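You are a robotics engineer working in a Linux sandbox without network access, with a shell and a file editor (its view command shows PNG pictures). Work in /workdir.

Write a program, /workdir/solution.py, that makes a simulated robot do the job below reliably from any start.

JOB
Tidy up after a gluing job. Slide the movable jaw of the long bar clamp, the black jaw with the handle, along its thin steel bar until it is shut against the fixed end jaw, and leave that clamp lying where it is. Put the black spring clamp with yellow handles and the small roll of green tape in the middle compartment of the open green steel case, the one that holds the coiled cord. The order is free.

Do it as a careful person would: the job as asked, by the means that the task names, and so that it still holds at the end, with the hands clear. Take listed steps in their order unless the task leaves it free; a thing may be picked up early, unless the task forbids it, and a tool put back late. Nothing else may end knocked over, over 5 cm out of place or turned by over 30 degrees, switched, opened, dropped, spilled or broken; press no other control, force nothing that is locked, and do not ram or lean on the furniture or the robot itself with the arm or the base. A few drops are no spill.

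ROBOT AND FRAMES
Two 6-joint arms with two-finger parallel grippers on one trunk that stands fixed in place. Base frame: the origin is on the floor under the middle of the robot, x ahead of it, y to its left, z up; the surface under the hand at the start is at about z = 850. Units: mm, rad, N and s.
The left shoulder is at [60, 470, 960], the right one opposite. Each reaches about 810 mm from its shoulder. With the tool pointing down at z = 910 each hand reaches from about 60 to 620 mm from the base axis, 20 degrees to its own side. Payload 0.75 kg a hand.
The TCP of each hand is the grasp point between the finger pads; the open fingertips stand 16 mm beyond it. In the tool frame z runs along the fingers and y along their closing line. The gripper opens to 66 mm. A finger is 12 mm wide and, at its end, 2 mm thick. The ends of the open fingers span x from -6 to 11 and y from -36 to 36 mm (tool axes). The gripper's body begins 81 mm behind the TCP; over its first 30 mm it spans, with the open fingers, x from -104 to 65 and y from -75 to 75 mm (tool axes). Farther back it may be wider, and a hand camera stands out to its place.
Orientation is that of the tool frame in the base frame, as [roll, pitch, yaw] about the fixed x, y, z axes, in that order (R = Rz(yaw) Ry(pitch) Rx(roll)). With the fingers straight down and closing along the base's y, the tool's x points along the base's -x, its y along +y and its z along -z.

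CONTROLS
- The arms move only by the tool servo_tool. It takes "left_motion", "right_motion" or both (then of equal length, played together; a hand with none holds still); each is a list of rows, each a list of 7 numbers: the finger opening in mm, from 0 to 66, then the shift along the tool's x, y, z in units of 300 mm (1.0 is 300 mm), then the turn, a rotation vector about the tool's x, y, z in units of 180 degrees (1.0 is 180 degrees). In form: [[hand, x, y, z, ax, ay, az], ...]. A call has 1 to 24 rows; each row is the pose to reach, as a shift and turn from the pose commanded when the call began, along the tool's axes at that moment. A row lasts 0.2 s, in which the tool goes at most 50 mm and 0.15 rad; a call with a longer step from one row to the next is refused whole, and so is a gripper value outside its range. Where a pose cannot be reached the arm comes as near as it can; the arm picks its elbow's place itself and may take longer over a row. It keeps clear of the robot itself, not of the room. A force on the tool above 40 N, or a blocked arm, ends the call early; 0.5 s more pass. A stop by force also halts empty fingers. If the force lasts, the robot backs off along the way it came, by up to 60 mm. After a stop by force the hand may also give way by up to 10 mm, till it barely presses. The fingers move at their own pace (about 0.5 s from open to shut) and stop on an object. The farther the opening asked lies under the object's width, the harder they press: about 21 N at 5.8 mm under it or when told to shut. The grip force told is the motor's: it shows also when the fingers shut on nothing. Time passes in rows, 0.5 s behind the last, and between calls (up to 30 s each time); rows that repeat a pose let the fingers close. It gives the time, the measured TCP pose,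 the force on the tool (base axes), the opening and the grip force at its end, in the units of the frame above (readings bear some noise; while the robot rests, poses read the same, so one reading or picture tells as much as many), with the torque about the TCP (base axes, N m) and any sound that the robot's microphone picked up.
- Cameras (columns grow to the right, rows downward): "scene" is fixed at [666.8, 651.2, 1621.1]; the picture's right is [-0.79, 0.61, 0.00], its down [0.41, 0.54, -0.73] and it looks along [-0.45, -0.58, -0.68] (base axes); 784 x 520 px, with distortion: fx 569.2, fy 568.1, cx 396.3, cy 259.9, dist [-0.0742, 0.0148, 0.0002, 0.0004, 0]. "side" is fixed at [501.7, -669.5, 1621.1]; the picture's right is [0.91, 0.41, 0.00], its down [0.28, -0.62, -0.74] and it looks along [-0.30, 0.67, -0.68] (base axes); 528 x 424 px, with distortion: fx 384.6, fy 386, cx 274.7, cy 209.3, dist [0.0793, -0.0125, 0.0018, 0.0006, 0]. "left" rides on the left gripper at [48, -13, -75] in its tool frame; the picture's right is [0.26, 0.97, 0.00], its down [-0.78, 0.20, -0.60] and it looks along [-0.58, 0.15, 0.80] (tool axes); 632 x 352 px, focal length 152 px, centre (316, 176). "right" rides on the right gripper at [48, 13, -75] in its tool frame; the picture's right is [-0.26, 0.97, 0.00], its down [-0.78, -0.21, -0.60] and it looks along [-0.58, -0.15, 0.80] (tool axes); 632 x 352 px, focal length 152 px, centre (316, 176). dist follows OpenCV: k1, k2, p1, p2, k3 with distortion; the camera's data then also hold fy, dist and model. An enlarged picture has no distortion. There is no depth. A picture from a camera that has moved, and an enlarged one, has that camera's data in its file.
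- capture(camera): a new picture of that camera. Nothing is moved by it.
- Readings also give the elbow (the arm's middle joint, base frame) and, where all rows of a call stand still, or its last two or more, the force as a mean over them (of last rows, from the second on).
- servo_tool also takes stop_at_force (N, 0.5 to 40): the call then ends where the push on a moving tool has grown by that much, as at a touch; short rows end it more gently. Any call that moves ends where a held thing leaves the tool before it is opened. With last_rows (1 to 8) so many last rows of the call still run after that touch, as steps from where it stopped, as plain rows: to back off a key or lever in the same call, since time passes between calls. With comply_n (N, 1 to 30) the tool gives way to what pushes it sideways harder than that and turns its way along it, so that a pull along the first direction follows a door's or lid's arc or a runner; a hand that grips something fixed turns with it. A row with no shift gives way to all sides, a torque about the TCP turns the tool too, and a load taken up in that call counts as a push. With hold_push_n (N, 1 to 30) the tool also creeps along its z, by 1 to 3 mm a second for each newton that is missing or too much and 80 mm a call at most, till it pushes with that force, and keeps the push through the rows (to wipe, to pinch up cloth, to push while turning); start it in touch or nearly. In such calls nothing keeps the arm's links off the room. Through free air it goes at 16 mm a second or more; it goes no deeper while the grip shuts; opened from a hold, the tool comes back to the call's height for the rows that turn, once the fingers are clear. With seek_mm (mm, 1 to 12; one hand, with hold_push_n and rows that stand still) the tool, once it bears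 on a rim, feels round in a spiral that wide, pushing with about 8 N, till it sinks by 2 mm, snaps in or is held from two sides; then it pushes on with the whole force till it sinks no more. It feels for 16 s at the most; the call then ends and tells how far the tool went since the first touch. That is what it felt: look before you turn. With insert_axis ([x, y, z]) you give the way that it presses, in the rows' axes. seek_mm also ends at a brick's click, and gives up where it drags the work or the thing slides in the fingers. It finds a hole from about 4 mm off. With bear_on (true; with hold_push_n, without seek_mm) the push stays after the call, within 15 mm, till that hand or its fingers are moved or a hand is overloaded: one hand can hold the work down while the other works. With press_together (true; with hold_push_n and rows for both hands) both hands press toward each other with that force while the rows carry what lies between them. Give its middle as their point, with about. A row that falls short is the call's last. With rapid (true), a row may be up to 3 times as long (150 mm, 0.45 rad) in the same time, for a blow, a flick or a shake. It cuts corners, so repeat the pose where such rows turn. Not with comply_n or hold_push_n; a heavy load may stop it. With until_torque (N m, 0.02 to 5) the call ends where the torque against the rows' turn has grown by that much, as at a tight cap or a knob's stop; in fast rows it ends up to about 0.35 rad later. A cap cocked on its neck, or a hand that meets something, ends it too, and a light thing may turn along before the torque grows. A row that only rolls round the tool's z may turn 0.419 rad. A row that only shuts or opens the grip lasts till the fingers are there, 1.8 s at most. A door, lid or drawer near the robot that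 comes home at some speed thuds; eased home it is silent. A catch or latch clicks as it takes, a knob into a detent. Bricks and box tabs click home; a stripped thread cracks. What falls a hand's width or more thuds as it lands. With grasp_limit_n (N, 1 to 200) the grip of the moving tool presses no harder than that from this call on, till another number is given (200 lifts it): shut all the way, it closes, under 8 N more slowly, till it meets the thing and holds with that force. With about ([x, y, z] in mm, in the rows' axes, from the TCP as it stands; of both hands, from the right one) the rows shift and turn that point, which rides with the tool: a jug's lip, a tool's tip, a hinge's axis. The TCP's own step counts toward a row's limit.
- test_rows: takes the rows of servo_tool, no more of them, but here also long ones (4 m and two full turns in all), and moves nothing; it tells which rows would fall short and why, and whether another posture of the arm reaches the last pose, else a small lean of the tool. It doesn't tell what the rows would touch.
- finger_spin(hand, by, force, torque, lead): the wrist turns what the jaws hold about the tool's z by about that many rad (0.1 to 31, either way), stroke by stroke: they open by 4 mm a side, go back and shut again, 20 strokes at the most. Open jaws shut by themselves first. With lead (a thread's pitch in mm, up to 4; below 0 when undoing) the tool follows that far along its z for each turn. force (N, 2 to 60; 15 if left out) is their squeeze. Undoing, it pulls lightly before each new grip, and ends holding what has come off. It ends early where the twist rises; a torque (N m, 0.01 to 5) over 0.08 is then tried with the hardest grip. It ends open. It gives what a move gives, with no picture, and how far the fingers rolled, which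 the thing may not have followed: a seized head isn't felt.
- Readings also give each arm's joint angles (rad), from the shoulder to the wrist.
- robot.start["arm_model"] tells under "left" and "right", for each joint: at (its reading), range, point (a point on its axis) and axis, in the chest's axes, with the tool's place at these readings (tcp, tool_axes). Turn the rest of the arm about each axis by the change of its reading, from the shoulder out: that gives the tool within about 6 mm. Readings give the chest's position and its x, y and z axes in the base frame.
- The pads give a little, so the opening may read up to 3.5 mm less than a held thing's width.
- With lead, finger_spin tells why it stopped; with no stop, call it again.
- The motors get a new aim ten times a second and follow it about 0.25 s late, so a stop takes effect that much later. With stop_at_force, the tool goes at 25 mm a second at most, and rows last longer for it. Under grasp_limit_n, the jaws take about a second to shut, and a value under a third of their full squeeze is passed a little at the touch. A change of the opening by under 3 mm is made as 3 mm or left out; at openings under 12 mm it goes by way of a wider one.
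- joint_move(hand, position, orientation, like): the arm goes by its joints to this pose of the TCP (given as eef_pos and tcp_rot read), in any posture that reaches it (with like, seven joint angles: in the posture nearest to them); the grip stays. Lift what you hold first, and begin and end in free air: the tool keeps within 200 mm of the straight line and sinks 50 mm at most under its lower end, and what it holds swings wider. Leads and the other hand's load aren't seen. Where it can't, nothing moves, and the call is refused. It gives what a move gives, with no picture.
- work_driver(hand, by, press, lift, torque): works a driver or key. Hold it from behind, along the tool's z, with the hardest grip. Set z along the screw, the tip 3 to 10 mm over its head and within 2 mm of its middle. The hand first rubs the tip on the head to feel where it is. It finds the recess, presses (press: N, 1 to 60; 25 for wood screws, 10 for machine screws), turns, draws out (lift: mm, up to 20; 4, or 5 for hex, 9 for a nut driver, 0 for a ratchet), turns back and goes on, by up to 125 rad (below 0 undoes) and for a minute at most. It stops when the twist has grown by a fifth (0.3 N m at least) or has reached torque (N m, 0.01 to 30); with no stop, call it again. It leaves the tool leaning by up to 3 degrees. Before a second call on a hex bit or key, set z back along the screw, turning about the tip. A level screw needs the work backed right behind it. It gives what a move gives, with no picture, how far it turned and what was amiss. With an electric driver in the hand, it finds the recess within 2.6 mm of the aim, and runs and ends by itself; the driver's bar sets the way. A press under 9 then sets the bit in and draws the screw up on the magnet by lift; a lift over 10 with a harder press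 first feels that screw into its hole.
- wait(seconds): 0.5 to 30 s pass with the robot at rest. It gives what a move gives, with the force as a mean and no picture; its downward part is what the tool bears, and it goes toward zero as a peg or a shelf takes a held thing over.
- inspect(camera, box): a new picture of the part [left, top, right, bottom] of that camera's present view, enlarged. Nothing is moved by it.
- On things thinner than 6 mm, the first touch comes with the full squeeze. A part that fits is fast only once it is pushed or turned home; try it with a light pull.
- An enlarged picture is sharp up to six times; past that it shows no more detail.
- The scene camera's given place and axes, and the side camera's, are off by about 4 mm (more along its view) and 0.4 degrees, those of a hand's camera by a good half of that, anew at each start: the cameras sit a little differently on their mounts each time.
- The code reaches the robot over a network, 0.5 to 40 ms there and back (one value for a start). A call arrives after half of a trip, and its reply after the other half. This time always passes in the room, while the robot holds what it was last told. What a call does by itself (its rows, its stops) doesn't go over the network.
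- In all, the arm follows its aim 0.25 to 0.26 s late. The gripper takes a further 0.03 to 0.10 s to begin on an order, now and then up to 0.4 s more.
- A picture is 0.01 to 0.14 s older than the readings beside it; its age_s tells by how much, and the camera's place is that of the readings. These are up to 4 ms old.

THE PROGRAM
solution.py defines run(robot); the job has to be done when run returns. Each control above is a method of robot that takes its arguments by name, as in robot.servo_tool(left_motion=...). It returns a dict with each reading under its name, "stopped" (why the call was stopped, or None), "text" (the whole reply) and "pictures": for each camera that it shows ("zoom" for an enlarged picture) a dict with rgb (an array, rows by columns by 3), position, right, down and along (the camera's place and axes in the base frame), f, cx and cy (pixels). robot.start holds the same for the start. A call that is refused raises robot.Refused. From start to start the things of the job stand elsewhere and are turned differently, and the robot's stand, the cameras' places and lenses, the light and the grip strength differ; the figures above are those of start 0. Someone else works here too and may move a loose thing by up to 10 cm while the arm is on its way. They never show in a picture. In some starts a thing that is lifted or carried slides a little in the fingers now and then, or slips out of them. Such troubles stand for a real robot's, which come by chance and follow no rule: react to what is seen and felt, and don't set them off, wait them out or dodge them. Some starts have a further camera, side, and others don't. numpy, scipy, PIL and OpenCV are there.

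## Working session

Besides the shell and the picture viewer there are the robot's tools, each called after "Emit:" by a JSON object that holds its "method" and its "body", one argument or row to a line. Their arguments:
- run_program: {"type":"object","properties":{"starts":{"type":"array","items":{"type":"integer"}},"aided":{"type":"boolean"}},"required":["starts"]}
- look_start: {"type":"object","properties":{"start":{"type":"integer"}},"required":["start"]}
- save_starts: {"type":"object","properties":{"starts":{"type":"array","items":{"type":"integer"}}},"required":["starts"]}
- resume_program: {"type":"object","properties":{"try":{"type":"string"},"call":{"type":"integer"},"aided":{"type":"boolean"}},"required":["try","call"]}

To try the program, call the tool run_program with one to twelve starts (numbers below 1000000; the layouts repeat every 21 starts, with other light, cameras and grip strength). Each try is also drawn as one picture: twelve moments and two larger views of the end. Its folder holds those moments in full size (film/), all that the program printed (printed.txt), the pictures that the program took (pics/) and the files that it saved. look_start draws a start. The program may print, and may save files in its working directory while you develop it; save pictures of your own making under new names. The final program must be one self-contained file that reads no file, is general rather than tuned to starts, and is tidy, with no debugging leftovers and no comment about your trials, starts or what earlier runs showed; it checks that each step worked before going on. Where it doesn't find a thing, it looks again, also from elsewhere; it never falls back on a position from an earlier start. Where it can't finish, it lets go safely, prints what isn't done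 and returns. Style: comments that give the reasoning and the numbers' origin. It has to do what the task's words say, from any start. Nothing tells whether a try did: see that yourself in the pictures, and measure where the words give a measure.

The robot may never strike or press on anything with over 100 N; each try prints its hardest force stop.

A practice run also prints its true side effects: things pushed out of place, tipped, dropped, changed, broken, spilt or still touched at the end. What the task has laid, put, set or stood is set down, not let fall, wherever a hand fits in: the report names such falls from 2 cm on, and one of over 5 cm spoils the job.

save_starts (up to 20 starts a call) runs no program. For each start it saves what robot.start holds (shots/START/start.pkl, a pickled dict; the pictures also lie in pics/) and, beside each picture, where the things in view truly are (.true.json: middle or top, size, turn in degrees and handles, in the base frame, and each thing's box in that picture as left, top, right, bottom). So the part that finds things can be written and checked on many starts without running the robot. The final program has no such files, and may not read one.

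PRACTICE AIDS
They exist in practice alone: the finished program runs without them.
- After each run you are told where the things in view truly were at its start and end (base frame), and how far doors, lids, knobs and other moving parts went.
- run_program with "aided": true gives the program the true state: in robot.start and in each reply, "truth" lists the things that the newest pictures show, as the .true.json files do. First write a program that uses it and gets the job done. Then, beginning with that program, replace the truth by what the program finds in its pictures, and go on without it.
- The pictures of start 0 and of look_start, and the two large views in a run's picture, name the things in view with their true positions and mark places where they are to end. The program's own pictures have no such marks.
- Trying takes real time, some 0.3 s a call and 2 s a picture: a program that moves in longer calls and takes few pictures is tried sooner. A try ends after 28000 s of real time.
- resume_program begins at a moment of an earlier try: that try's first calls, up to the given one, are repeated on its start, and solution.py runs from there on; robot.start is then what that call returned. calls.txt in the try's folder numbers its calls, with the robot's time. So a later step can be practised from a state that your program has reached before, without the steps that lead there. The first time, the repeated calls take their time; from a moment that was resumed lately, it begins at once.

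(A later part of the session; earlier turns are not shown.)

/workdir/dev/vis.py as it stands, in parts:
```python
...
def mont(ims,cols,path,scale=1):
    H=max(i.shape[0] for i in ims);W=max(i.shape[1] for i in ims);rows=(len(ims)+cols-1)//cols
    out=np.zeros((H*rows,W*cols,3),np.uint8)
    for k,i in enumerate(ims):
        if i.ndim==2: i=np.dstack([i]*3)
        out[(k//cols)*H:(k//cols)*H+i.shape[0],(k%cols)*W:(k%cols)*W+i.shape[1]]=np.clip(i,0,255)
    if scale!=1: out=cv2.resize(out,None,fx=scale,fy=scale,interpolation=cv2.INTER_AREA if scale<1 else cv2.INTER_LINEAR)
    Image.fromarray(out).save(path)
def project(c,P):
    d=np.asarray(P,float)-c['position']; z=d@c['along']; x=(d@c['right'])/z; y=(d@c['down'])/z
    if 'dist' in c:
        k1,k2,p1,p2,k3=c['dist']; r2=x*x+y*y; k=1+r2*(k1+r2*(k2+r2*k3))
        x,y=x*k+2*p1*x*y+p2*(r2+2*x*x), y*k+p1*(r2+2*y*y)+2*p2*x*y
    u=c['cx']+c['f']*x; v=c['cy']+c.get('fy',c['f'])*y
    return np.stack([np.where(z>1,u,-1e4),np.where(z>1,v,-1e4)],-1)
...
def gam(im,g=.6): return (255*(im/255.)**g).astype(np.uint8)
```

```bash
cd /workdir; head -42 runs/007_start3/printed.txt | grep -v cord | cut -c1-150; cd dev;  python3 - <<'E'
from vis import *
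L=pickle.load(open('../runs/007_start3/log.pkl','rb'))
D={(l['tag']):l for l in L}
for l in L[:16]: print(l['tag'],l['state']['time_s'],l['truth']['insulating tape']['centre'],l['truth']['spring clamp']['centre'],l['truth']['spring clamp']['yaw'])
mont([D[t]['pic']['rgb'] for t in ['t0','t2','c0','c1','b1','p1']],2,'h.png',.9)
E
```

```text
down [302.1, 67.2, 872.9] [2.9, -3.1, 6.5] 34.0 0.1 None
shut [302.1, 67.0, 872.5] [1.6, -3.2, 6.7] 0.0 26.1 None
up [301.2, 69.5, 965.9] [0.2, 1.3, -8.6] 0.0 26.0 None
   TRUTH insulating tape {'centre': [315.0, 2.0, 859.0], 'yaw': 102.0, 'tilt': 0, 'foot_top_z': [850.0, 869.0]}
   TRUTH insulating tape {'centre': [315.0, 2.0, 859.0], 'yaw': 102.0, 'tilt': 0, 'foot_top_z': [850.0, 869.0]}
low [381.5, 375.0, 929.0] [0.0, -0.7, 5.9] 0.0 25.9 None
   TRUTH insulating tape {'centre': [315.0, 2.0, 859.0], 'yaw': 102.0, 'tilt': 0, 'foot_top_z': [850.0, 869.0]}
low [382.1, 374.9, 904.1] [2.9, -0.2, 7.1] 0.0 25.6 None
   TRUTH insulating tape {'centre': [315.0, 2.0, 859.0], 'yaw': 102.0, 'tilt': 0, 'foot_top_z': [850.0, 869.0]}
low [381.7, 374.9, 884.8] [3.5, -1.1, 7.6] 0.0 26.0 None
   TRUTH insulating tape {'centre': [315.0, 2.0, 859.0], 'yaw': 102.0, 'tilt': 0, 'foot_top_z': [850.0, 869.0]}
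   TRUTH insulating tape {'centre': [315.0, 2.0, 859.0], 'yaw': 102.0, 'tilt': 0, 'foot_top_z': [850.0, 869.0]}
down [453.1, 83.1, 888.5] [-2.4, 0.3, 1.4] 65.8 0.0 stopped in row 3 (left hand): the force on the tool passed its limit at 40 N (the readings are fro
   TRUTH spring clamp {'centre': [453.0, 65.0, 865.0], 'yaw': 152.0, 'tilt': 5, 'foot_top_z': [851.0, 879.0]}
shut [454.1, 83.9, 889.6] [5.5, -5.8, 2.0] 0.0 23.2 None
up [430.2, 109.3, 972.0] [-1.5, 0.3, -8.2] 0.0 23.0 None
   TRUTH spring clamp {'centre': [471.0, 50.0, 862.0], 'yaw': 118.0, 'tilt': 2, 'foot_top_z': [849.0, 876.0]}
   TRUTH spring clamp {'centre': [471.0, 50.0, 862.0], 'yaw': 118.0, 'tilt': 2, 'foot_top_z': [849.0, 876.0]}
low [356.7, 329.8, 915.8] [1.5, -0.3, 8.1] 0.0 23.2 None
   TRUTH spring clamp {'centre': [471.0, 50.0, 862.0], 'yaw': 118.0, 'tilt': 2, 'foot_top_z': [849.0, 876.0]}
low [356.7, 329.9, 892.6] [1.3, 0.2, 2.9] 0.0 22.8 None
   TRUTH spring clamp {'centre': [471.0, 50.0, 862.0], 'yaw': 118.0, 'tilt': 2, 'foot_top_z': [849.0, 876.0]}
low [355.8, 329.9, 881.2] [2.6, -2.6, 7.7] 0.0 23.2 None
   TRUTH spring clamp {'centre': [471.0, 50.0, 862.0], 'yaw': 118.0, 'tilt': 2, 'foot_top_z': [849.0, 876.0]}
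   TRUTH spring clamp {'centre': [471.0, 50.0, 862.0], 'yaw': 118.0, 'tilt': 2, 'foot_top_z': [849.0, 876.0]}
   TRUTH insulating tape {'centre': [315.0, 2.0, 859.0], 'yaw': 102.0, 'tilt': 0, 'foot_top_z': [850.0, 869.0]}
   TRUTH box charger plug {'centre': [446.0, 305.0, 871.0], 'yaw': -136.0, 'tilt': 90, 'foot_top_z': [854.0, 888.0]}
down [340.6, -93.2, 870.0] [-6.4, 13.3, -1.8] 49.9 0.2 None
shut [340.0, -93.9, 870.2] [0.2, 0.3, -0.5] 18.4 33.2 None
   TRUTH bar clamp {'centre': [307.0, -285.0, 864.0], 'yaw': 0.0, 'tilt': 90, 'foot_top_z': [850.0, 878.0]}
push [315.2, -291.8, 872.1] [9.2, 12.9, -1.0] 0.0 25.9 None
    [337.9, -96.0, 870.4] [-0.9, -2.1, 0.4] 18.2 33.0 None
[307.0, -287.0, 864.0] 1.0 98.0
push [315.3, -311.6, 872.3] [10.3, 12.8, 0.7] 0.0 25.3 None
m 0.0 [303.0, 91.0, 859.0] [452.0, 66.0, 862.0] 151.0
m 0.0 [303.0, 91.0, 859.0] [452.0, 66.0, 862.0] 151.0
t0 4.8 [303.0, 91.0, 859.0] [452.0, 66.0, 862.0] 151.0
t1 5.8 [304.0, 80.0, 860.0] [452.0, 66.0, 862.0] 151.0
t2 7.3 [315.0, 2.0, 859.0] [452.0, 66.0, 862.0] 151.0
t3 8.3 [315.0, 2.0, 859.0] [452.0, 66.0, 862.0] 151.0
t4 9.6 [315.0, 2.0, 859.0] [452.0, 66.0, 862.0] 151.0
t5 13.1 [315.0, 2.0, 859.0] [452.0, 66.0, 862.0] 151.0
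t6 16.9 [315.0, 2.0, 859.0] [452.0, 66.0, 862.0] 151.0
t6 19.2 [315.0, 2.0, 859.0] [452.0, 66.0, 862.0] 151.0
t6 20.5 [315.0, 2.0, 859.0] [452.0, 66.0, 862.0] 151.0
t7 23.1 [315.0, 2.0, 859.0] [452.0, 66.0, 862.0] 151.0
c0 27.0 [315.0, 2.0, 859.0] [452.0, 66.0, 862.0] 151.0
c1 31.2 [315.0, 2.0, 859.0] [453.0, 65.0, 865.0] 152.0
c2 32.3 [315.0, 2.0, 859.0] [471.0, 50.0, 862.0] 118.0
c3 33.6 [315.0, 2.0, 859.0] [471.0, 50.0, 862.0] 118.0
```

View /workdir/dev/h.png

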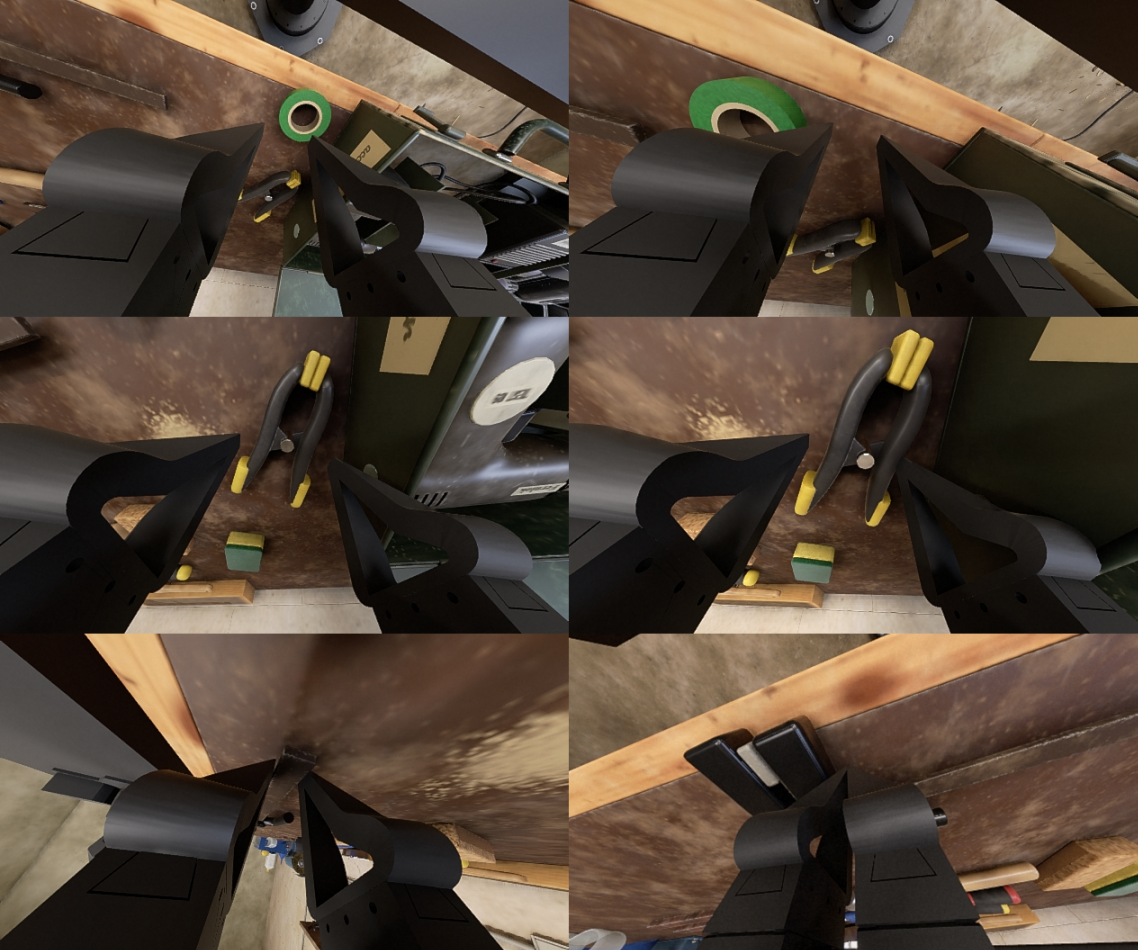

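```bash
cd /workdir/dev; cat > grip.py <<'E'
from reg import *
def box(x0,x1,y0,y1,z0,z1): return np.array([[x,y,z] for x in(x0,x1) for y in(y0,y1) for z in(z0,z1)],float)
def parts(w,side):
    P=[]
    st=[(16,-6,11,1,3),(0,-13,18,0,9),(-32,-24,33,0,24),(-45,-26,33,2,33),(-60,-22,22,6,38),(-81,-18,18,10,42)]
    for s in(1,-1):
        sec=[np.array([[x,s*(w/2+y),z] for x in(x0,x1) for y in(y0,y1)]) for z,x0,x1,y0,y1 in st]
        P+=[np.vstack(sec[i:i+2]) for i in range(len(st)-1)]
    P.append(box(-20,20,-75,75,-100,-81))
    P.append(box(-104,-58,-22,22,-130,-84))
    y=13*(1 if side=='right' else -1)
    P.append(box(43,65,y-11,y+11,-92,-70))
    return P
if __name__=='__main__':
    L=pickle.load(open('../runs/005_start11/log.pkl','rb'))
    ims=[]
    for l in L:
        if l['tag'].startswith('grip') and l['cam']=='scene':
            c=l['pic']; st=l['state']; R=Rot.from_rotvec(np.radians([1.6,2.6,-4.6])).as_matrix()@Rot.from_euler('xyz',st['right_tcp_rot']).as_matrix(); p=np.array(st['right_eef_pos'])+[-3,2,-1]
            im=gam(c['rgb'],.6).copy(); im0=im.copy()
            for Q in parts(66,'right'):
                uv=project(c,Q@R.T+p); cv2.polylines(im,[cv2.convexHull(uv.round().astype(np.int32))],True,(255,255,0),1)
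            ims.append(im[100:480,200:640])
    L=pickle.load(open('../runs/007_start3/log.pkl','rb')); D={(l['tag']):l for l in L}
    mont(ims,3,'h.png',1.15)
    ims=[]
    for t in('c1','t2','c6','p2'):
        l=D[t]; c=l['pic']; h=l['cam']; st=l['state']; R=Rot.from_euler('xyz',st[h+'_tcp_rot']).as_matrix(); p=np.array(st[h+'_eef_pos']); im=gam(c['rgb'],.6).copy()
        for Q in parts(st[h+'_grip_width'],h)[:10]:
            uv=project(c,Q@R.T+p)
            if uv.min()>-9000: cv2.polylines(im,[cv2.convexHull(uv.round().astype(np.int32))],True,(255,255,0),1)
        ims.append(im)
    mont(ims,2,'h2.png')
E
python3 grip.py
```

```text
(no output)
```

View /workdir/dev/h.png

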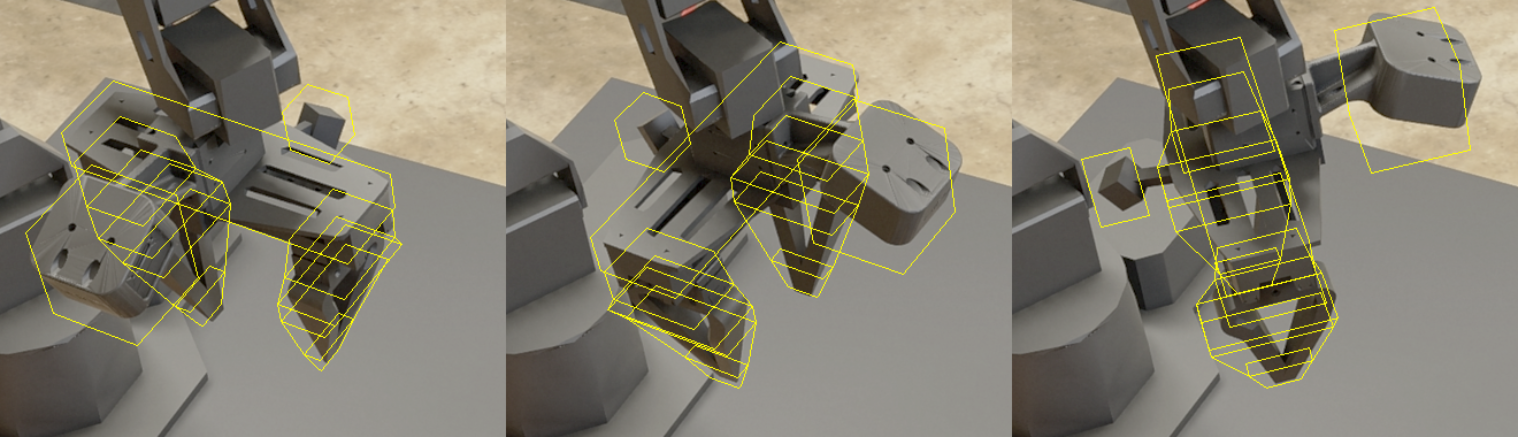

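View /workdir/dev/h2.png

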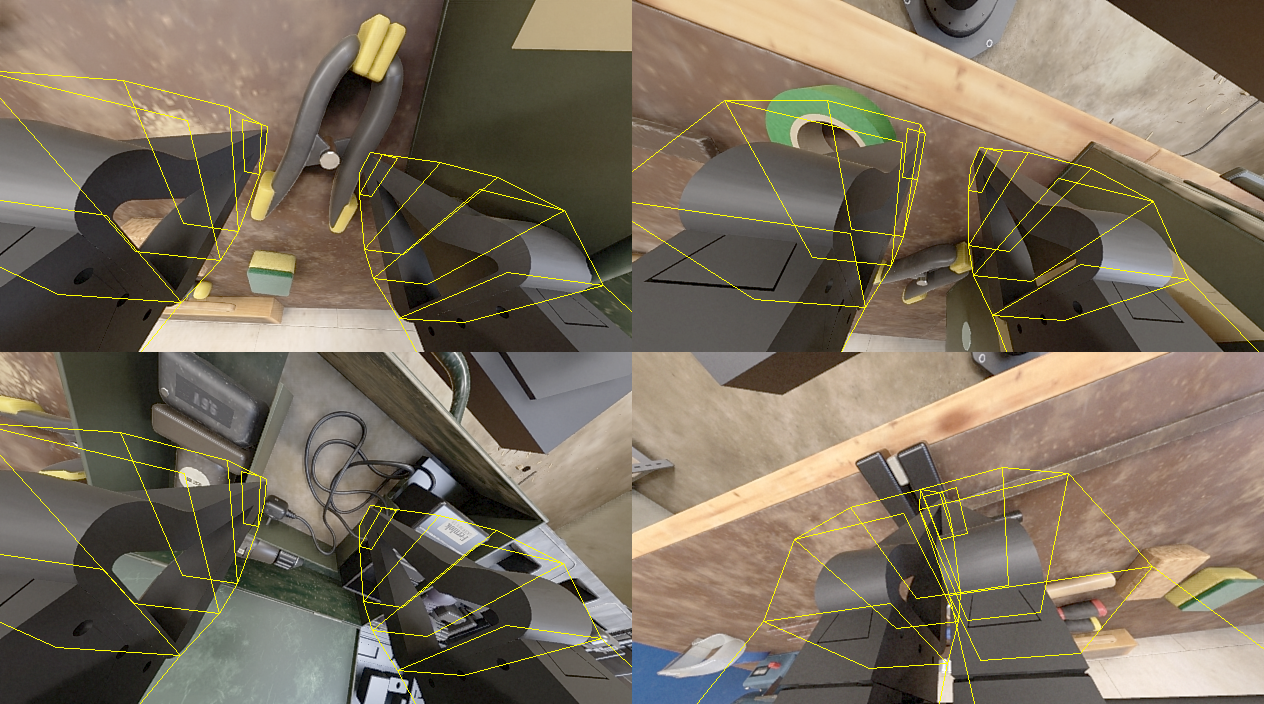

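```bash
cd /workdir/dev; python3 - <<'E'
from reg import *
np.set_printoptions(precision=1,suppress=True,linewidth=200)
ims=[]
for s in range(0,12):
    st=pickle.load(open(f'../shots/{s}/start.pkl','rb'))
    row=[]
    for h in('left',):
        c=st['pictures'][h]; R=Rot.from_euler('xyz',st[h+'_tcp_rot']).as_matrix(); p=np.array(st[h+'_eef_pos'])
        print(s,h,R.T@(c['position']-p),(R.T@c['along']*100),c['f'],c['cx'],c['cy'],st[h+'_grip_width'])
        im=cv2.resize(gam(c['rgb'][105:195,230:410],.6),None,fx=2.8,fy=2.8,interpolation=cv2.INTER_CUBIC)
        for q in([11,34,16],[-6,34,16],[11,-34,16],[-6,-34,16]):
            u=(project(c,R@q+p)-[230,105])*2.8; cv2.circle(im,tuple(int(x) for x in u),2,(255,255,0),-1)
        ims.append(im)
mont(ims,3,'h.png')
E
```

```text
0 left [ 48.1 -12.7 -74.9] [-57.6  15.2  80.3] 151.5 316.0 176.0 66.0
1 left [ 47.2 -13.  -74.7] [-57.7  15.3  80.2] 151.5 316.0 176.0 65.9
2 left [ 47.7 -13.  -74.8] [-57.6  15.3  80.3] 151.5 316.0 176.0 65.9
3 left [ 47.8 -12.7 -74.3] [-57.6  15.3  80.3] 151.5 316.0 176.0 66.0
4 left [ 47.4 -12.4 -74.6] [-57.7  15.1  80.2] 151.5 316.0 176.0 66.0
5 left [ 47.5 -13.1 -74.5] [-57.7  15.4  80.2] 151.5 316.0 176.0 65.9
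6 left [ 47.4 -12.7 -74.5] [-57.8  15.1  80.2] 151.5 316.0 176.0 66.1
7 left [ 47.5 -12.3 -74.9] [-57.7  15.4  80.3] 151.5 316.0 176.0 66.1
8 left [ 48.  -12.7 -74.5] [-57.7  15.3  80.2] 151.5 316.0 176.0 65.9
9 left [ 47.5 -12.8 -74.7] [-57.6  15.3  80.3] 151.5 316.0 176.0 65.9
10 left [ 47.7 -12.5 -74.6] [-57.6  15.4  80.3] 151.5 316.0 176.0 66.0
11 left [ 48.2 -12.5 -74.6] [-57.7  15.1  80.3] 151.5 316.0 176.0 66.0
```

View /workdir/dev/h.png

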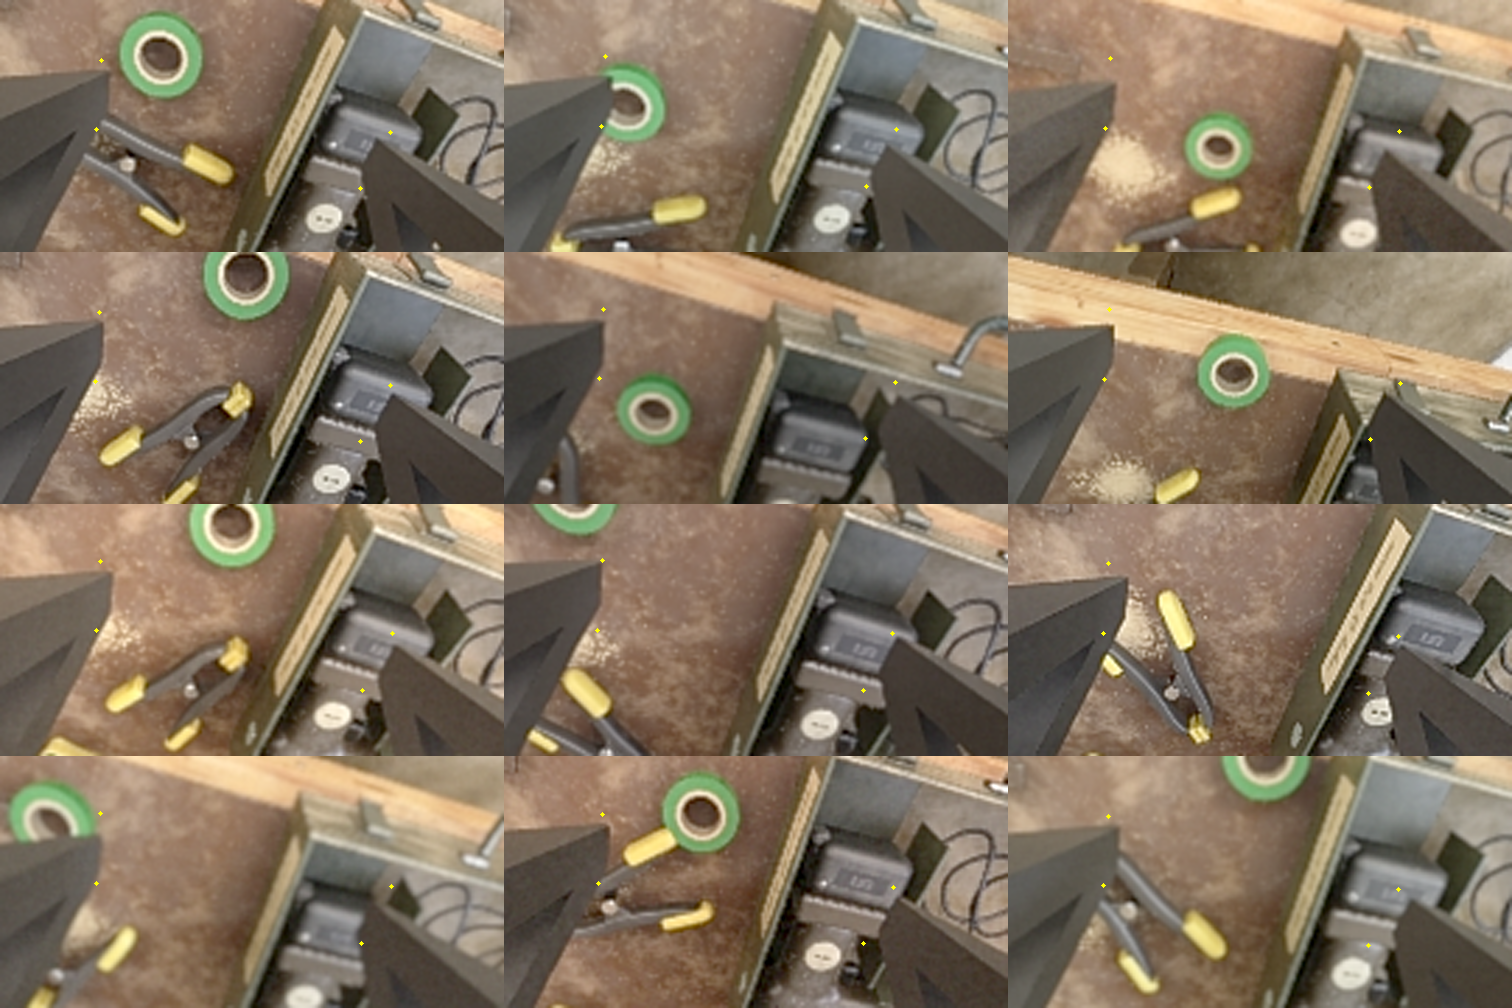

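```bash
cd /workdir/dev; cat > fing.py <<'E'
from reg import *
def toolcam(st,h):
    c=dict(st['pictures'][h]); R=Rot.from_euler('xyz',st[h+'_tcp_rot']).as_matrix(); p=np.array(st[h+'_eef_pos'])
    c['position']=R.T@(c['position']-p)
    for k in('right','down','along'): c[k]=R.T@c[k]
    return c
CS={h:[toolcam(pickle.load(open(f'../shots/{s}/start.pkl','rb')),h) for s in range(40)] for h in('left','right')}
E
python3 - <<'E'
from fing import *
ims=[]
for h in CS:
    m=np.median([c['rgb'] for c in CS[h]],0); im=cv2.resize(gam(m[100:320,120:520],.45),None,fx=3,fy=3,interpolation=cv2.INTER_CUBIC)
    for u in range(120,520,20):
        im[::8,(u-120)*3]=(0,255,255); cv2.putText(im,str(u),((u-120)*3+2,12),0,.4,(255,0,0))
    for v in range(100,320,20):
        im[(v-100)*3,::8]=(0,255,255); cv2.putText(im,str(v),(2,(v-100)*3+12),0,.4,(255,0,0))
    ims.append(im)
mont(ims[:1],1,'h.png')
E
```

```text
(no output)
```

View /workdir/dev/h.png

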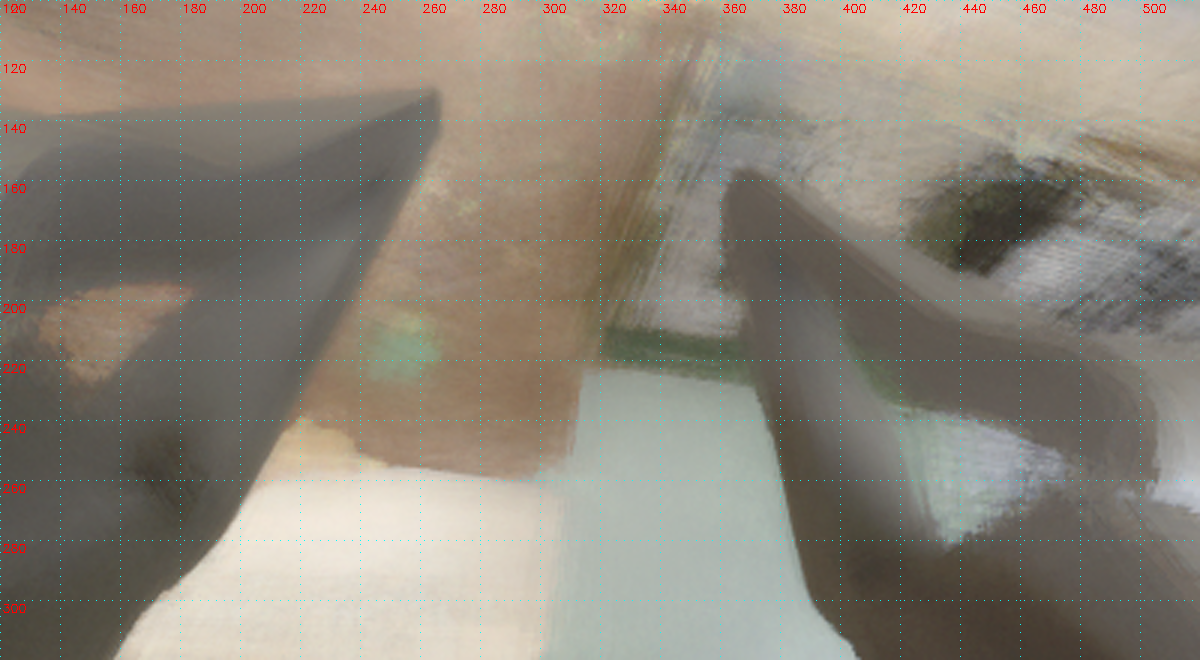

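```bash
cd /workdir/dev; cat > fing2.py <<'E'
from fing import *
from scipy.optimize import minimize
from scipy.ndimage import map_coordinates
np.set_printoptions(precision=1,suppress=True,linewidth=200)
c=dict(CS['left'][0]); c['position']=np.mean([k['position'] for k in CS['left']],0); print(c['position'],np.mean([k['position'] for k in CS['right']],0))
def onplane(uv,y):
    d=c['along']+c['right']*(uv[0]-316)/151.5+c['down']*(uv[1]-176)/151.5
    return c['position']+d*(y-c['position'][1])/d[1]
def tri(a,b):
    s=least_squares(lambda p:np.r_[project(c,p*[1,-1,1])-a,project(c,p)-b],[0,33,10.]); return s.x,s.fun
print(tri((266,129.5),(365,156)),tri((267,143),(359.5,166)))
for uv,y in(((215,238),-33),((195,277),-33),((376,240),33),((389,296),33)): print(onplane(uv,y))
for y in(36,40,44,48): print(y,onplane((200,134),-y),onplane((160,137),-y),onplane((400,178),y),onplane((425,197),y))
E
python3 fing2.py
```

```text
[ 47.7 -12.5 -74.6] [ 47.7  12.6 -75.1]
(array([ 5.7, 35.1, 21.9]), array([-0.3,  1. ,  0.3, -1.1])) (array([-1.3, 33. , 17.8]), array([-0.2,  0.7,  0.2, -0.8]))
[ -5.4 -33.  -46.6]
[ -7.  -33.  -57.4]
[-11.3  33.  -34.1]
[-14.8  33.  -55.2]
36 [ 27.5 -36.  -39.3] [ 31.  -36.  -49.5] [ 16.3  36.  -18.7] [ 19.9  36.  -34.7]
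40 [ 24.  -40.  -33.3] [ 28.1 -40.  -45.2] [ 13.8  40.  -14.1] [ 17.6  40.  -31.4]
44 [ 20.6 -44.  -27.3] [ 25.3 -44.  -41. ] [11.2 44.  -9.5] [ 15.3  44.  -28.1]
48 [ 17.2 -48.  -21.3] [ 22.5 -48.  -36.7] [ 8.6 48.  -4.9] [ 13.   48.  -24.8]
```

```bash
cd /workdir/dev; cat >> fing2.py <<'E'
def ray(uv): return c['along']+c['right']*(uv[0]-316)/151.5+c['down']*(uv[1]-176)/151.5
def meet(far,n0,n1):
    n=np.cross(ray(n0),ray(n1))*[1,-1,1]; p0=c['position']*[1,-1,1]; d=ray(far)
    return c['position']+d*((p0-c['position'])@n)/(d@n)
A=[meet(f,(267,143),(195,277)) for f in((359.5,166),(389,296))]; B=[meet(f,(266,129.5),(160,137)) for f in((366,156),(425,197))]
print(A,B)
def feat(k):
    g=cv2.GaussianBlur(np.log(k['rgb'].astype(np.float32)+6),(0,0),.8); return g
# data: both cameras mirrored into the left camera's convention
D=[]
for h in CS:
    for k in CS[h]: D.append((k,feat(k)))
def samples(E):
    t=np.linspace(0.03,1,24)[:,None]; S=[]
    for s in(-1,1):
        S+=[(E[0]+t*(E[1]-E[0]))*[1,s,1],(E[2]+t*(E[3]-E[2]))*[1,s,1],(E[0]+np.linspace(.2,.8,6)[:,None]*(E[2]-E[0]))*[1,s,1]]
    return S
def score(k,g,E,dl):
    tot=0
    for S in samples(E):
        uv=project(k,S[None]-dl[:,None])-.5; t=uv[:,-1]-uv[:,0]; n=np.stack([-t[:,1],t[:,0]],1)/np.linalg.norm(t,axis=1)[:,None]
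        f=lambda q:cv2.remap(g,q[...,0].astype(np.float32),q[...,1].astype(np.float32),cv2.INTER_LINEAR)
        d=f(uv+n[:,None])-f(uv-n[:,None]); tot=tot+np.tanh(np.linalg.norm(d,axis=2)/.7).sum(1)
    return tot
E=np.array(A+B); g1=np.stack(np.meshgrid(*[np.arange(-7,7.1,.7)]*3),-1).reshape(-1,3); g2=np.stack(np.meshgrid(*[np.arange(-1,1.1,.2)]*3),-1).reshape(-1,3)
for it in range(4):
    DL=[]
    for k,g in D:
        d=g1[score(k,g,E,g1).argmax()]; d=d+g2[score(k,g,E,d+g2).argmax()]; DL.append(d)
    DL=np.array(DL); print(it,DL[:40].mean(0),DL[40:].mean(0),DL.std(0),np.abs(DL).max(0),np.mean([score(k,g,E,d[None])[0] for (k,g),d in zip(D,DL)]))
    m=DL.mean(0)*[1,0,1]; E=E-m; DL=DL-m
    E0=E.copy()
    r=minimize(lambda e:-sum(score(k,g,e.reshape(4,3),d[None])[0] for (k,g),d in zip(D,DL))+3*((e-E0.ravel())**2).sum(),E.ravel(),method='Powell',options=dict(maxfev=300,xtol=.1))
    E=r.x.reshape(4,3); print(E.tolist().__repr__()[:0],np.round(E,1).tolist())
ims=[]
for (k,g),d in list(zip(D,DL))[::7]:
    im=cv2.resize(gam(k['rgb'][105:305,190:440],.6),None,fx=1.5,fy=1.5)
    for S in samples(E):
        for u in (project(k,S-d)-[190,105])*1.5: im[min(int(u[1]),299),int(np.clip(u[0],0,374))]=(255,255,0)
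    ims.append(im)
mont(ims,4,'h.png')
E
time python3 fing2.py | tail -9
```

```text
[array([-2.3, 33.5, 18.6]), array([-23.1,  39. , -52.7])] [array([-1.3, 43.2, 36.2]), array([-44.4, 148.2,  57.6])]
0 [ 0.4 -0.4 -1.4] [ 1.  -0.2 -0.4] [2.5 1.5 3. ] [6.5 5.3 8. ] 72.245255
 [[-2.4, 33.4, 19.1], [-24.5, 39.2, -51.2], [-1.4, 42.9, 36.8], [-45.8, 148.1, 59.0]]
1 [-0.3 -0.4 -0.2] [ 0.4 -0.2  0.4] [2.5 1.5 3.1] [7.  5.1 8. ] 73.61638
 [[-2.4, 33.5, 18.8], [-24.8, 39.2, -51.1], [-1.3, 42.8, 36.7], [-46.1, 148.0, 59.1]]
2 [-0.3 -0.5 -0.3] [ 0.3 -0.2  0.3] [2.6 1.5 3.1] [7.  5.1 8. ] 73.81117
 [[-2.3, 33.4, 18.6], [-25.0, 39.4, -50.7], [-1.2, 42.8, 36.7], [-46.2, 147.0, 59.8]]
3 [-0.3 -0.5 -0.3] [ 0.3 -0.2  0. ] [2.6 1.5 3.1] [7.  5.1 8. ] 74.0954
 [[-2.2, 33.4, 18.8], [-25.0, 39.4, -50.5], [-1.2, 42.7, 36.7], [-46.2, 146.7, 60.4]]
real	1m0.450s
user	0m57.930s
sys	0m4.480s
```

View /workdir/dev/h.png

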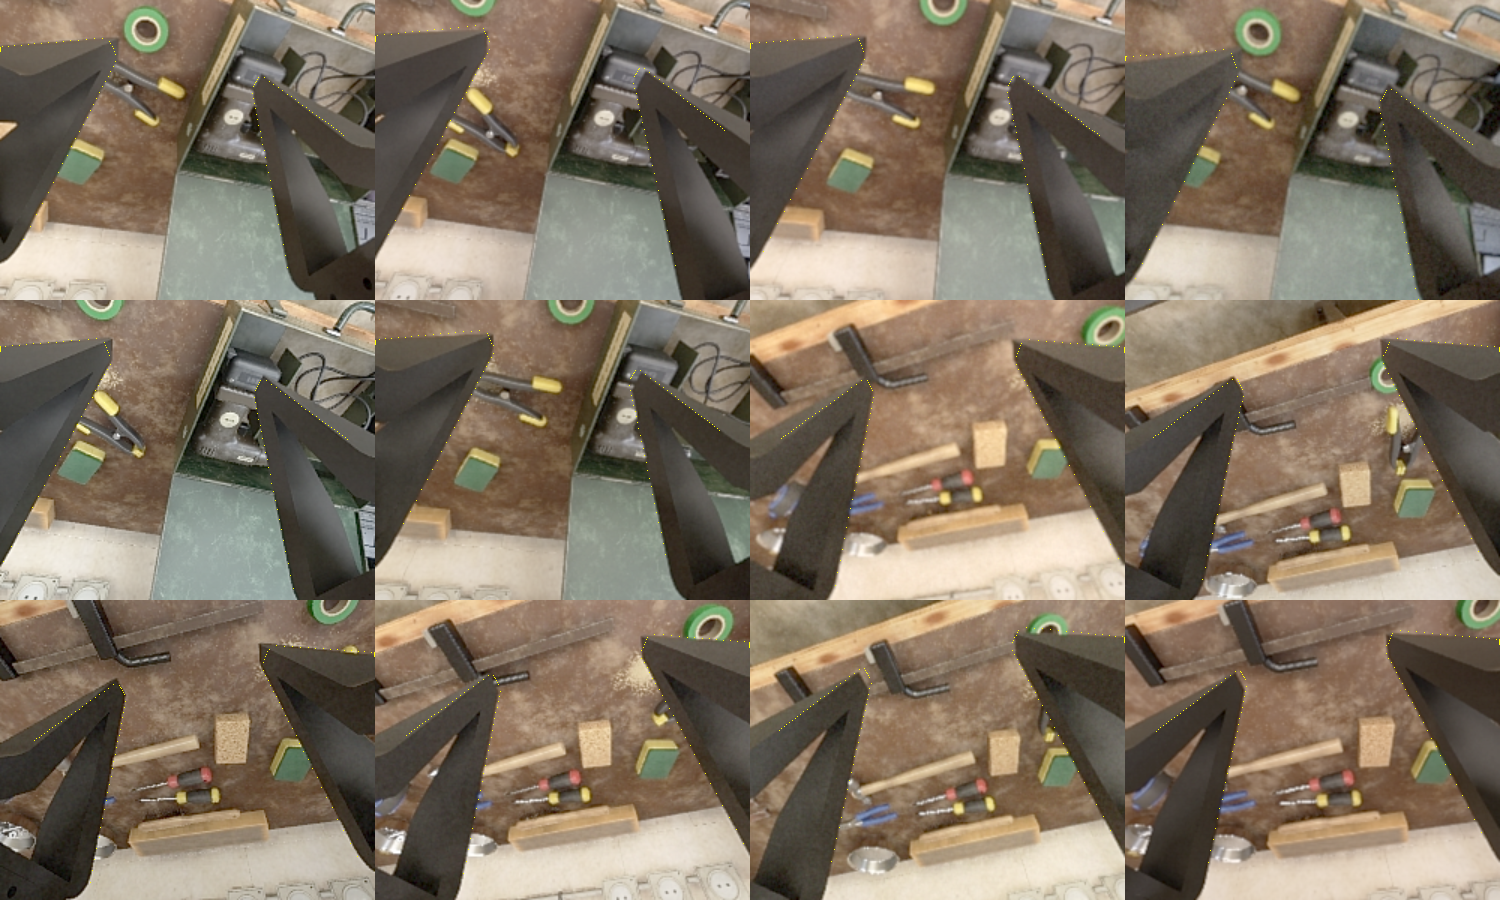

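```bash
cd /workdir/dev; cat > fing3.py <<'E'
from fing import *
from scipy.optimize import minimize
np.set_printoptions(precision=1,suppress=True,linewidth=200)
def feat(k): return cv2.GaussianBlur(np.log(k['rgb'].astype(np.float32)+6),(0,0),.8)
D=[(k,feat(k),np.sign(k['position'][1])) for h in CS for k in CS[h]]
def samples(E,near):
    t=np.linspace(0.03,1,24)[:,None]; S=[]
    for s in(-1,1):
        a,b=(E[2],E[3]) if s==near else (E[4],E[5])
        S+=[(E[0]+t*(E[1]-E[0]))*[1,s,1],(a+t*(b-a))*[1,s,1],(E[0]+np.linspace(.15,.85,10)[:,None]*(E[4]-E[0]))*[1,s,1]]
    return S
def score(k,g,near,E,dl):
    tot=0
    for S in samples(E,near):
        uv=project(k,S[None]-dl[:,None])-.5; t=uv[:,-1]-uv[:,0]; n=np.stack([-t[:,1],t[:,0]],1)/np.linalg.norm(t,axis=1)[:,None]
        f=lambda q:cv2.remap(g,q[...,0].astype(np.float32),q[...,1].astype(np.float32),cv2.INTER_LINEAR)
        d=f(uv+n[:,None])-f(uv-n[:,None]); tot=tot+np.tanh(np.linalg.norm(d,axis=2)/1.).sum(1)
    return tot
E=np.array([[-2.3,33.5,18.6],[-24.5,39.2,-51],[6,34.5,19],[22.5,48,-36.7],[6,33.5,18.6],[19.9,36,-34.7]]); g1=np.stack(np.meshgrid(*[np.arange(-7,7.1,.7)]*3),-1).reshape(-1,3); g2=np.stack(np.meshgrid(*[np.arange(-1,1.1,.2)]*3),-1).reshape(-1,3)
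for it in range(4):
    DL=[]
    for k,g,n in D:
        d=g1[score(k,g,n,E,g1).argmax()]; d=d+g2[score(k,g,n,E,d+g2).argmax()]; DL.append(d)
    DL=np.array(DL); print(it,DL[:40].mean(0),DL[40:].mean(0),DL.std(0),np.abs(DL).max(0),np.mean([score(*a,E,d[None])[0] for a,d in zip(D,DL)]))
    m=DL.mean(0)*[1,0,1]; E=E-m; DL=DL-m
    E0=E.copy()
    r=minimize(lambda e:-sum(score(*a,e.reshape(6,3),d[None])[0] for a,d in zip(D,DL))+3*((e-E0.ravel())**2).sum(),E.ravel(),method='Powell',options=dict(maxfev=500,xtol=.1))
    E=r.x.reshape(6,3); print(np.round(E,1).tolist())
ims=[]
for (k,g,n),d in list(zip(D,DL))[::10]:
    im=cv2.resize(gam(k['rgb'][105:305,190:440],.6),None,fx=1.5,fy=1.5)
    for S in samples(E,n):
        for u in (project(k,S-d)-[190,105])*1.5: im[min(int(u[1]),299),int(np.clip(u[0],0,374))]=(255,255,0)
    ims.append(im)
mont(ims,4,'h.png')
E
time python3 fing3.py | tail -9
```

```text
0 [-0.3 -0.4  0.5] [ 0.  -0.2 -0. ] [2.  1.5 2.4] [5.6 5.1 5.9] 71.616486
[[-2.8, 33.6, 17.9], [-24.9, 39.3, -51.1], [7.3, 34.1, 18.8], [22.3, 47.9, -36.9], [7.1, 33.8, 18.5], [18.4, 36.7, -34.5]]
1 [-0.2 -0.5  0.3] [ 0.2 -0.2  0. ] [2.1 1.5 2.4] [5.6 5.1 5.6] 80.42794
[[-2.8, 33.6, 17.6], [-25.1, 39.4, -51.1], [7.4, 34.0, 18.8], [22.4, 47.9, -37.1], [7.2, 33.8, 18.0], [18.4, 36.7, -34.6]]
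2 [-0.2 -0.5  0.1] [ 0.2 -0.2 -0.2] [2.1 1.5 2.4] [5.6 5.1 5.7] 80.62814
[[-2.8, 33.6, 17.5], [-25.3, 39.5, -51.1], [7.4, 34.0, 18.8], [22.3, 48.0, -37.0], [7.3, 33.7, 17.7], [18.4, 36.7, -34.5]]
3 [-0.2 -0.5  0.1] [ 0.2 -0.2 -0.2] [2.1 1.5 2.5] [5.6 5.1 5.7] 80.704445
[[-2.7, 33.5, 17.4], [-25.5, 39.6, -51.4], [7.4, 34.0, 18.8], [22.3, 48.0, -37.0], [7.3, 33.7, 17.7], [18.4, 36.7, -34.5]]
real	1m18.158s
user	1m15.885s
sys	0m4.244s
```

View /workdir/dev/h.png

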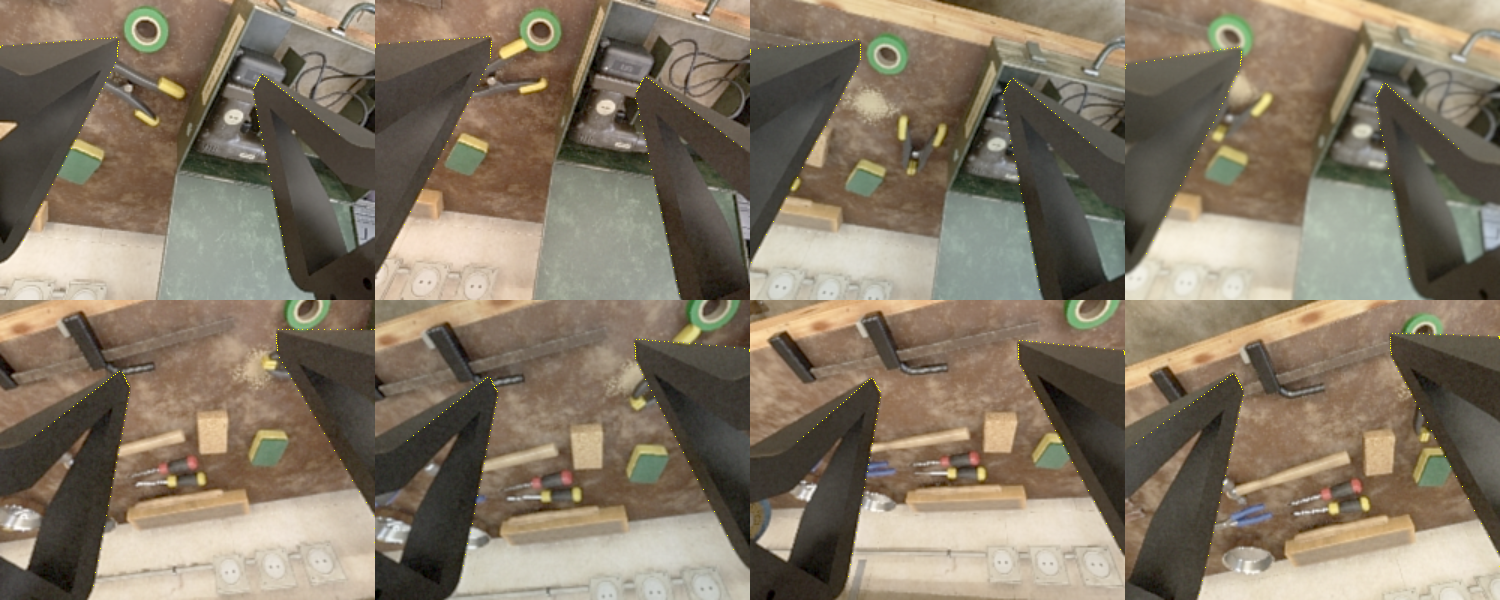

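Emit:
{"method": "save_starts", "body": {
  "starts": [40,41,42,43,44,45,46,47,48,49,50,51,52,53,54,55,56,57,58,59]
}}

```text
shots/40: start.pkl, pics/000_scene.true.json, pics/000_right.true.json, pics/000_left.true.json, pics/000_side.true.json
shots/41: start.pkl, pics/000_scene.true.json, pics/000_right.true.json, pics/000_left.true.json, pics/000_side.true.json
shots/42: start.pkl, pics/000_scene.true.json, pics/000_right.true.json, pics/000_left.true.json, pics/000_side.true.json
shots/43: start.pkl, pics/000_scene.true.json, pics/000_right.true.json, pics/000_left.true.json, pics/000_side.true.json
shots/44: start.pkl, pics/000_scene.true.json, pics/000_right.true.json, pics/000_left.true.json, pics/000_side.true.json
shots/45: start.pkl, pics/000_scene.true.json, pics/000_right.true.json, pics/000_left.true.json, pics/000_side.true.json
shots/46: start.pkl, pics/000_scene.true.json, pics/000_right.true.json, pics/000_left.true.json, pics/000_side.true.json
shots/47: start.pkl, pics/000_scene.true.json, pics/000_right.true.json, pics/000_left.true.json, pics/000_side.true.json
shots/48: start.pkl, pics/000_scene.true.json, pics/000_right.true.json, pics/000_left.true.json, pics/000_side.true.json
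shots/49: start.pkl, pics/000_scene.true.json, pics/000_right.true.json, pics/000_left.true.json, pics/000_side.true.json
shots/50: start.pkl, pics/000_scene.true.json, pics/000_right.true.json, pics/000_left.true.json, pics/000_side.true.json
shots/51: start.pkl, pics/000_scene.true.json, pics/000_right.true.json, pics/000_left.true.json, pics/000_side.true.json
shots/52: start.pkl, pics/000_scene.true.json, pics/000_right.true.json, pics/000_left.true.json, pics/000_side.true.json
shots/53: start.pkl, pics/000_scene.true.json, pics/000_right.true.json, pics/000_left.true.json, pics/000_side.true.json
shots/54: start.pkl, pics/000_scene.true.json, pics/000_right.true.json, pics/000_left.true.json, pics/000_side.true.json
shots/55: start.pkl, pics/000_scene.true.json, pics/000_right.true.json, pics/000_left.true.json, pics/000_side.true.json
shots/56: start.pkl, pics/000_scene.true.json, pics/000_right.true.json, pics/000_left.true.json, pics/000_side.true.json
shots/57: start.pkl, pics/000_scene.true.json, pics/000_right.true.json, pics/000_left.true.json, pics/000_side.true.json
shots/58: start.pkl, pics/000_scene.true.json, pics/000_right.true.json, pics/000_left.true.json, pics/000_side.true.json
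shots/59: start.pkl, pics/000_scene.true.json, pics/000_right.true.json, pics/000_left.true.json, pics/000_side.true.json
```

Emit:
{"method": "save_starts", "body": {
  "starts": [60,61,62,63,64,65,66,67,68,69,70,71,72,73,74,75,76,77,78,79]
}}

```text
shots/60: start.pkl, pics/000_scene.true.json, pics/000_right.true.json, pics/000_left.true.json, pics/000_side.true.json
shots/61: start.pkl, pics/000_scene.true.json, pics/000_right.true.json, pics/000_left.true.json, pics/000_side.true.json
shots/62: start.pkl, pics/000_scene.true.json, pics/000_right.true.json, pics/000_left.true.json, pics/000_side.true.json
shots/63: start.pkl, pics/000_scene.true.json, pics/000_right.true.json, pics/000_left.true.json, pics/000_side.true.json
shots/64: start.pkl, pics/000_scene.true.json, pics/000_right.true.json, pics/000_left.true.json, pics/000_side.true.json
shots/65: start.pkl, pics/000_scene.true.json, pics/000_right.true.json, pics/000_left.true.json, pics/000_side.true.json
shots/66: start.pkl, pics/000_scene.true.json, pics/000_right.true.json, pics/000_left.true.json, pics/000_side.true.json
shots/67: start.pkl, pics/000_scene.true.json, pics/000_right.true.json, pics/000_left.true.json, pics/000_side.true.json
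shots/68: start.pkl, pics/000_scene.true.json, pics/000_right.true.json, pics/000_left.true.json, pics/000_side.true.json
shots/69: start.pkl, pics/000_scene.true.json, pics/000_right.true.json, pics/000_left.true.json, pics/000_side.true.json
shots/70: start.pkl, pics/000_scene.true.json, pics/000_right.true.json, pics/000_left.true.json, pics/000_side.true.json
shots/71: start.pkl, pics/000_scene.true.json, pics/000_right.true.json, pics/000_left.true.json, pics/000_side.true.json
shots/72: start.pkl, pics/000_scene.true.json, pics/000_right.true.json, pics/000_left.true.json, pics/000_side.true.json
shots/73: start.pkl, pics/000_scene.true.json, pics/000_right.true.json, pics/000_left.true.json, pics/000_side.true.json
shots/74: start.pkl, pics/000_scene.true.json, pics/000_right.true.json, pics/000_left.true.json, pics/000_side.true.json
shots/75: start.pkl, pics/000_scene.true.json, pics/000_right.true.json, pics/000_left.true.json, pics/000_side.true.json
shots/76: start.pkl, pics/000_scene.true.json, pics/000_right.true.json, pics/000_left.true.json, pics/000_side.true.json
shots/77: start.pkl, pics/000_scene.true.json, pics/000_right.true.json, pics/000_left.true.json, pics/000_side.true.json
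shots/78: start.pkl, pics/000_scene.true.json, pics/000_right.true.json, pics/000_left.true.json, pics/000_side.true.json
shots/79: start.pkl, pics/000_scene.true.json, pics/000_right.true.json, pics/000_left.true.json, pics/000_side.true.json
```

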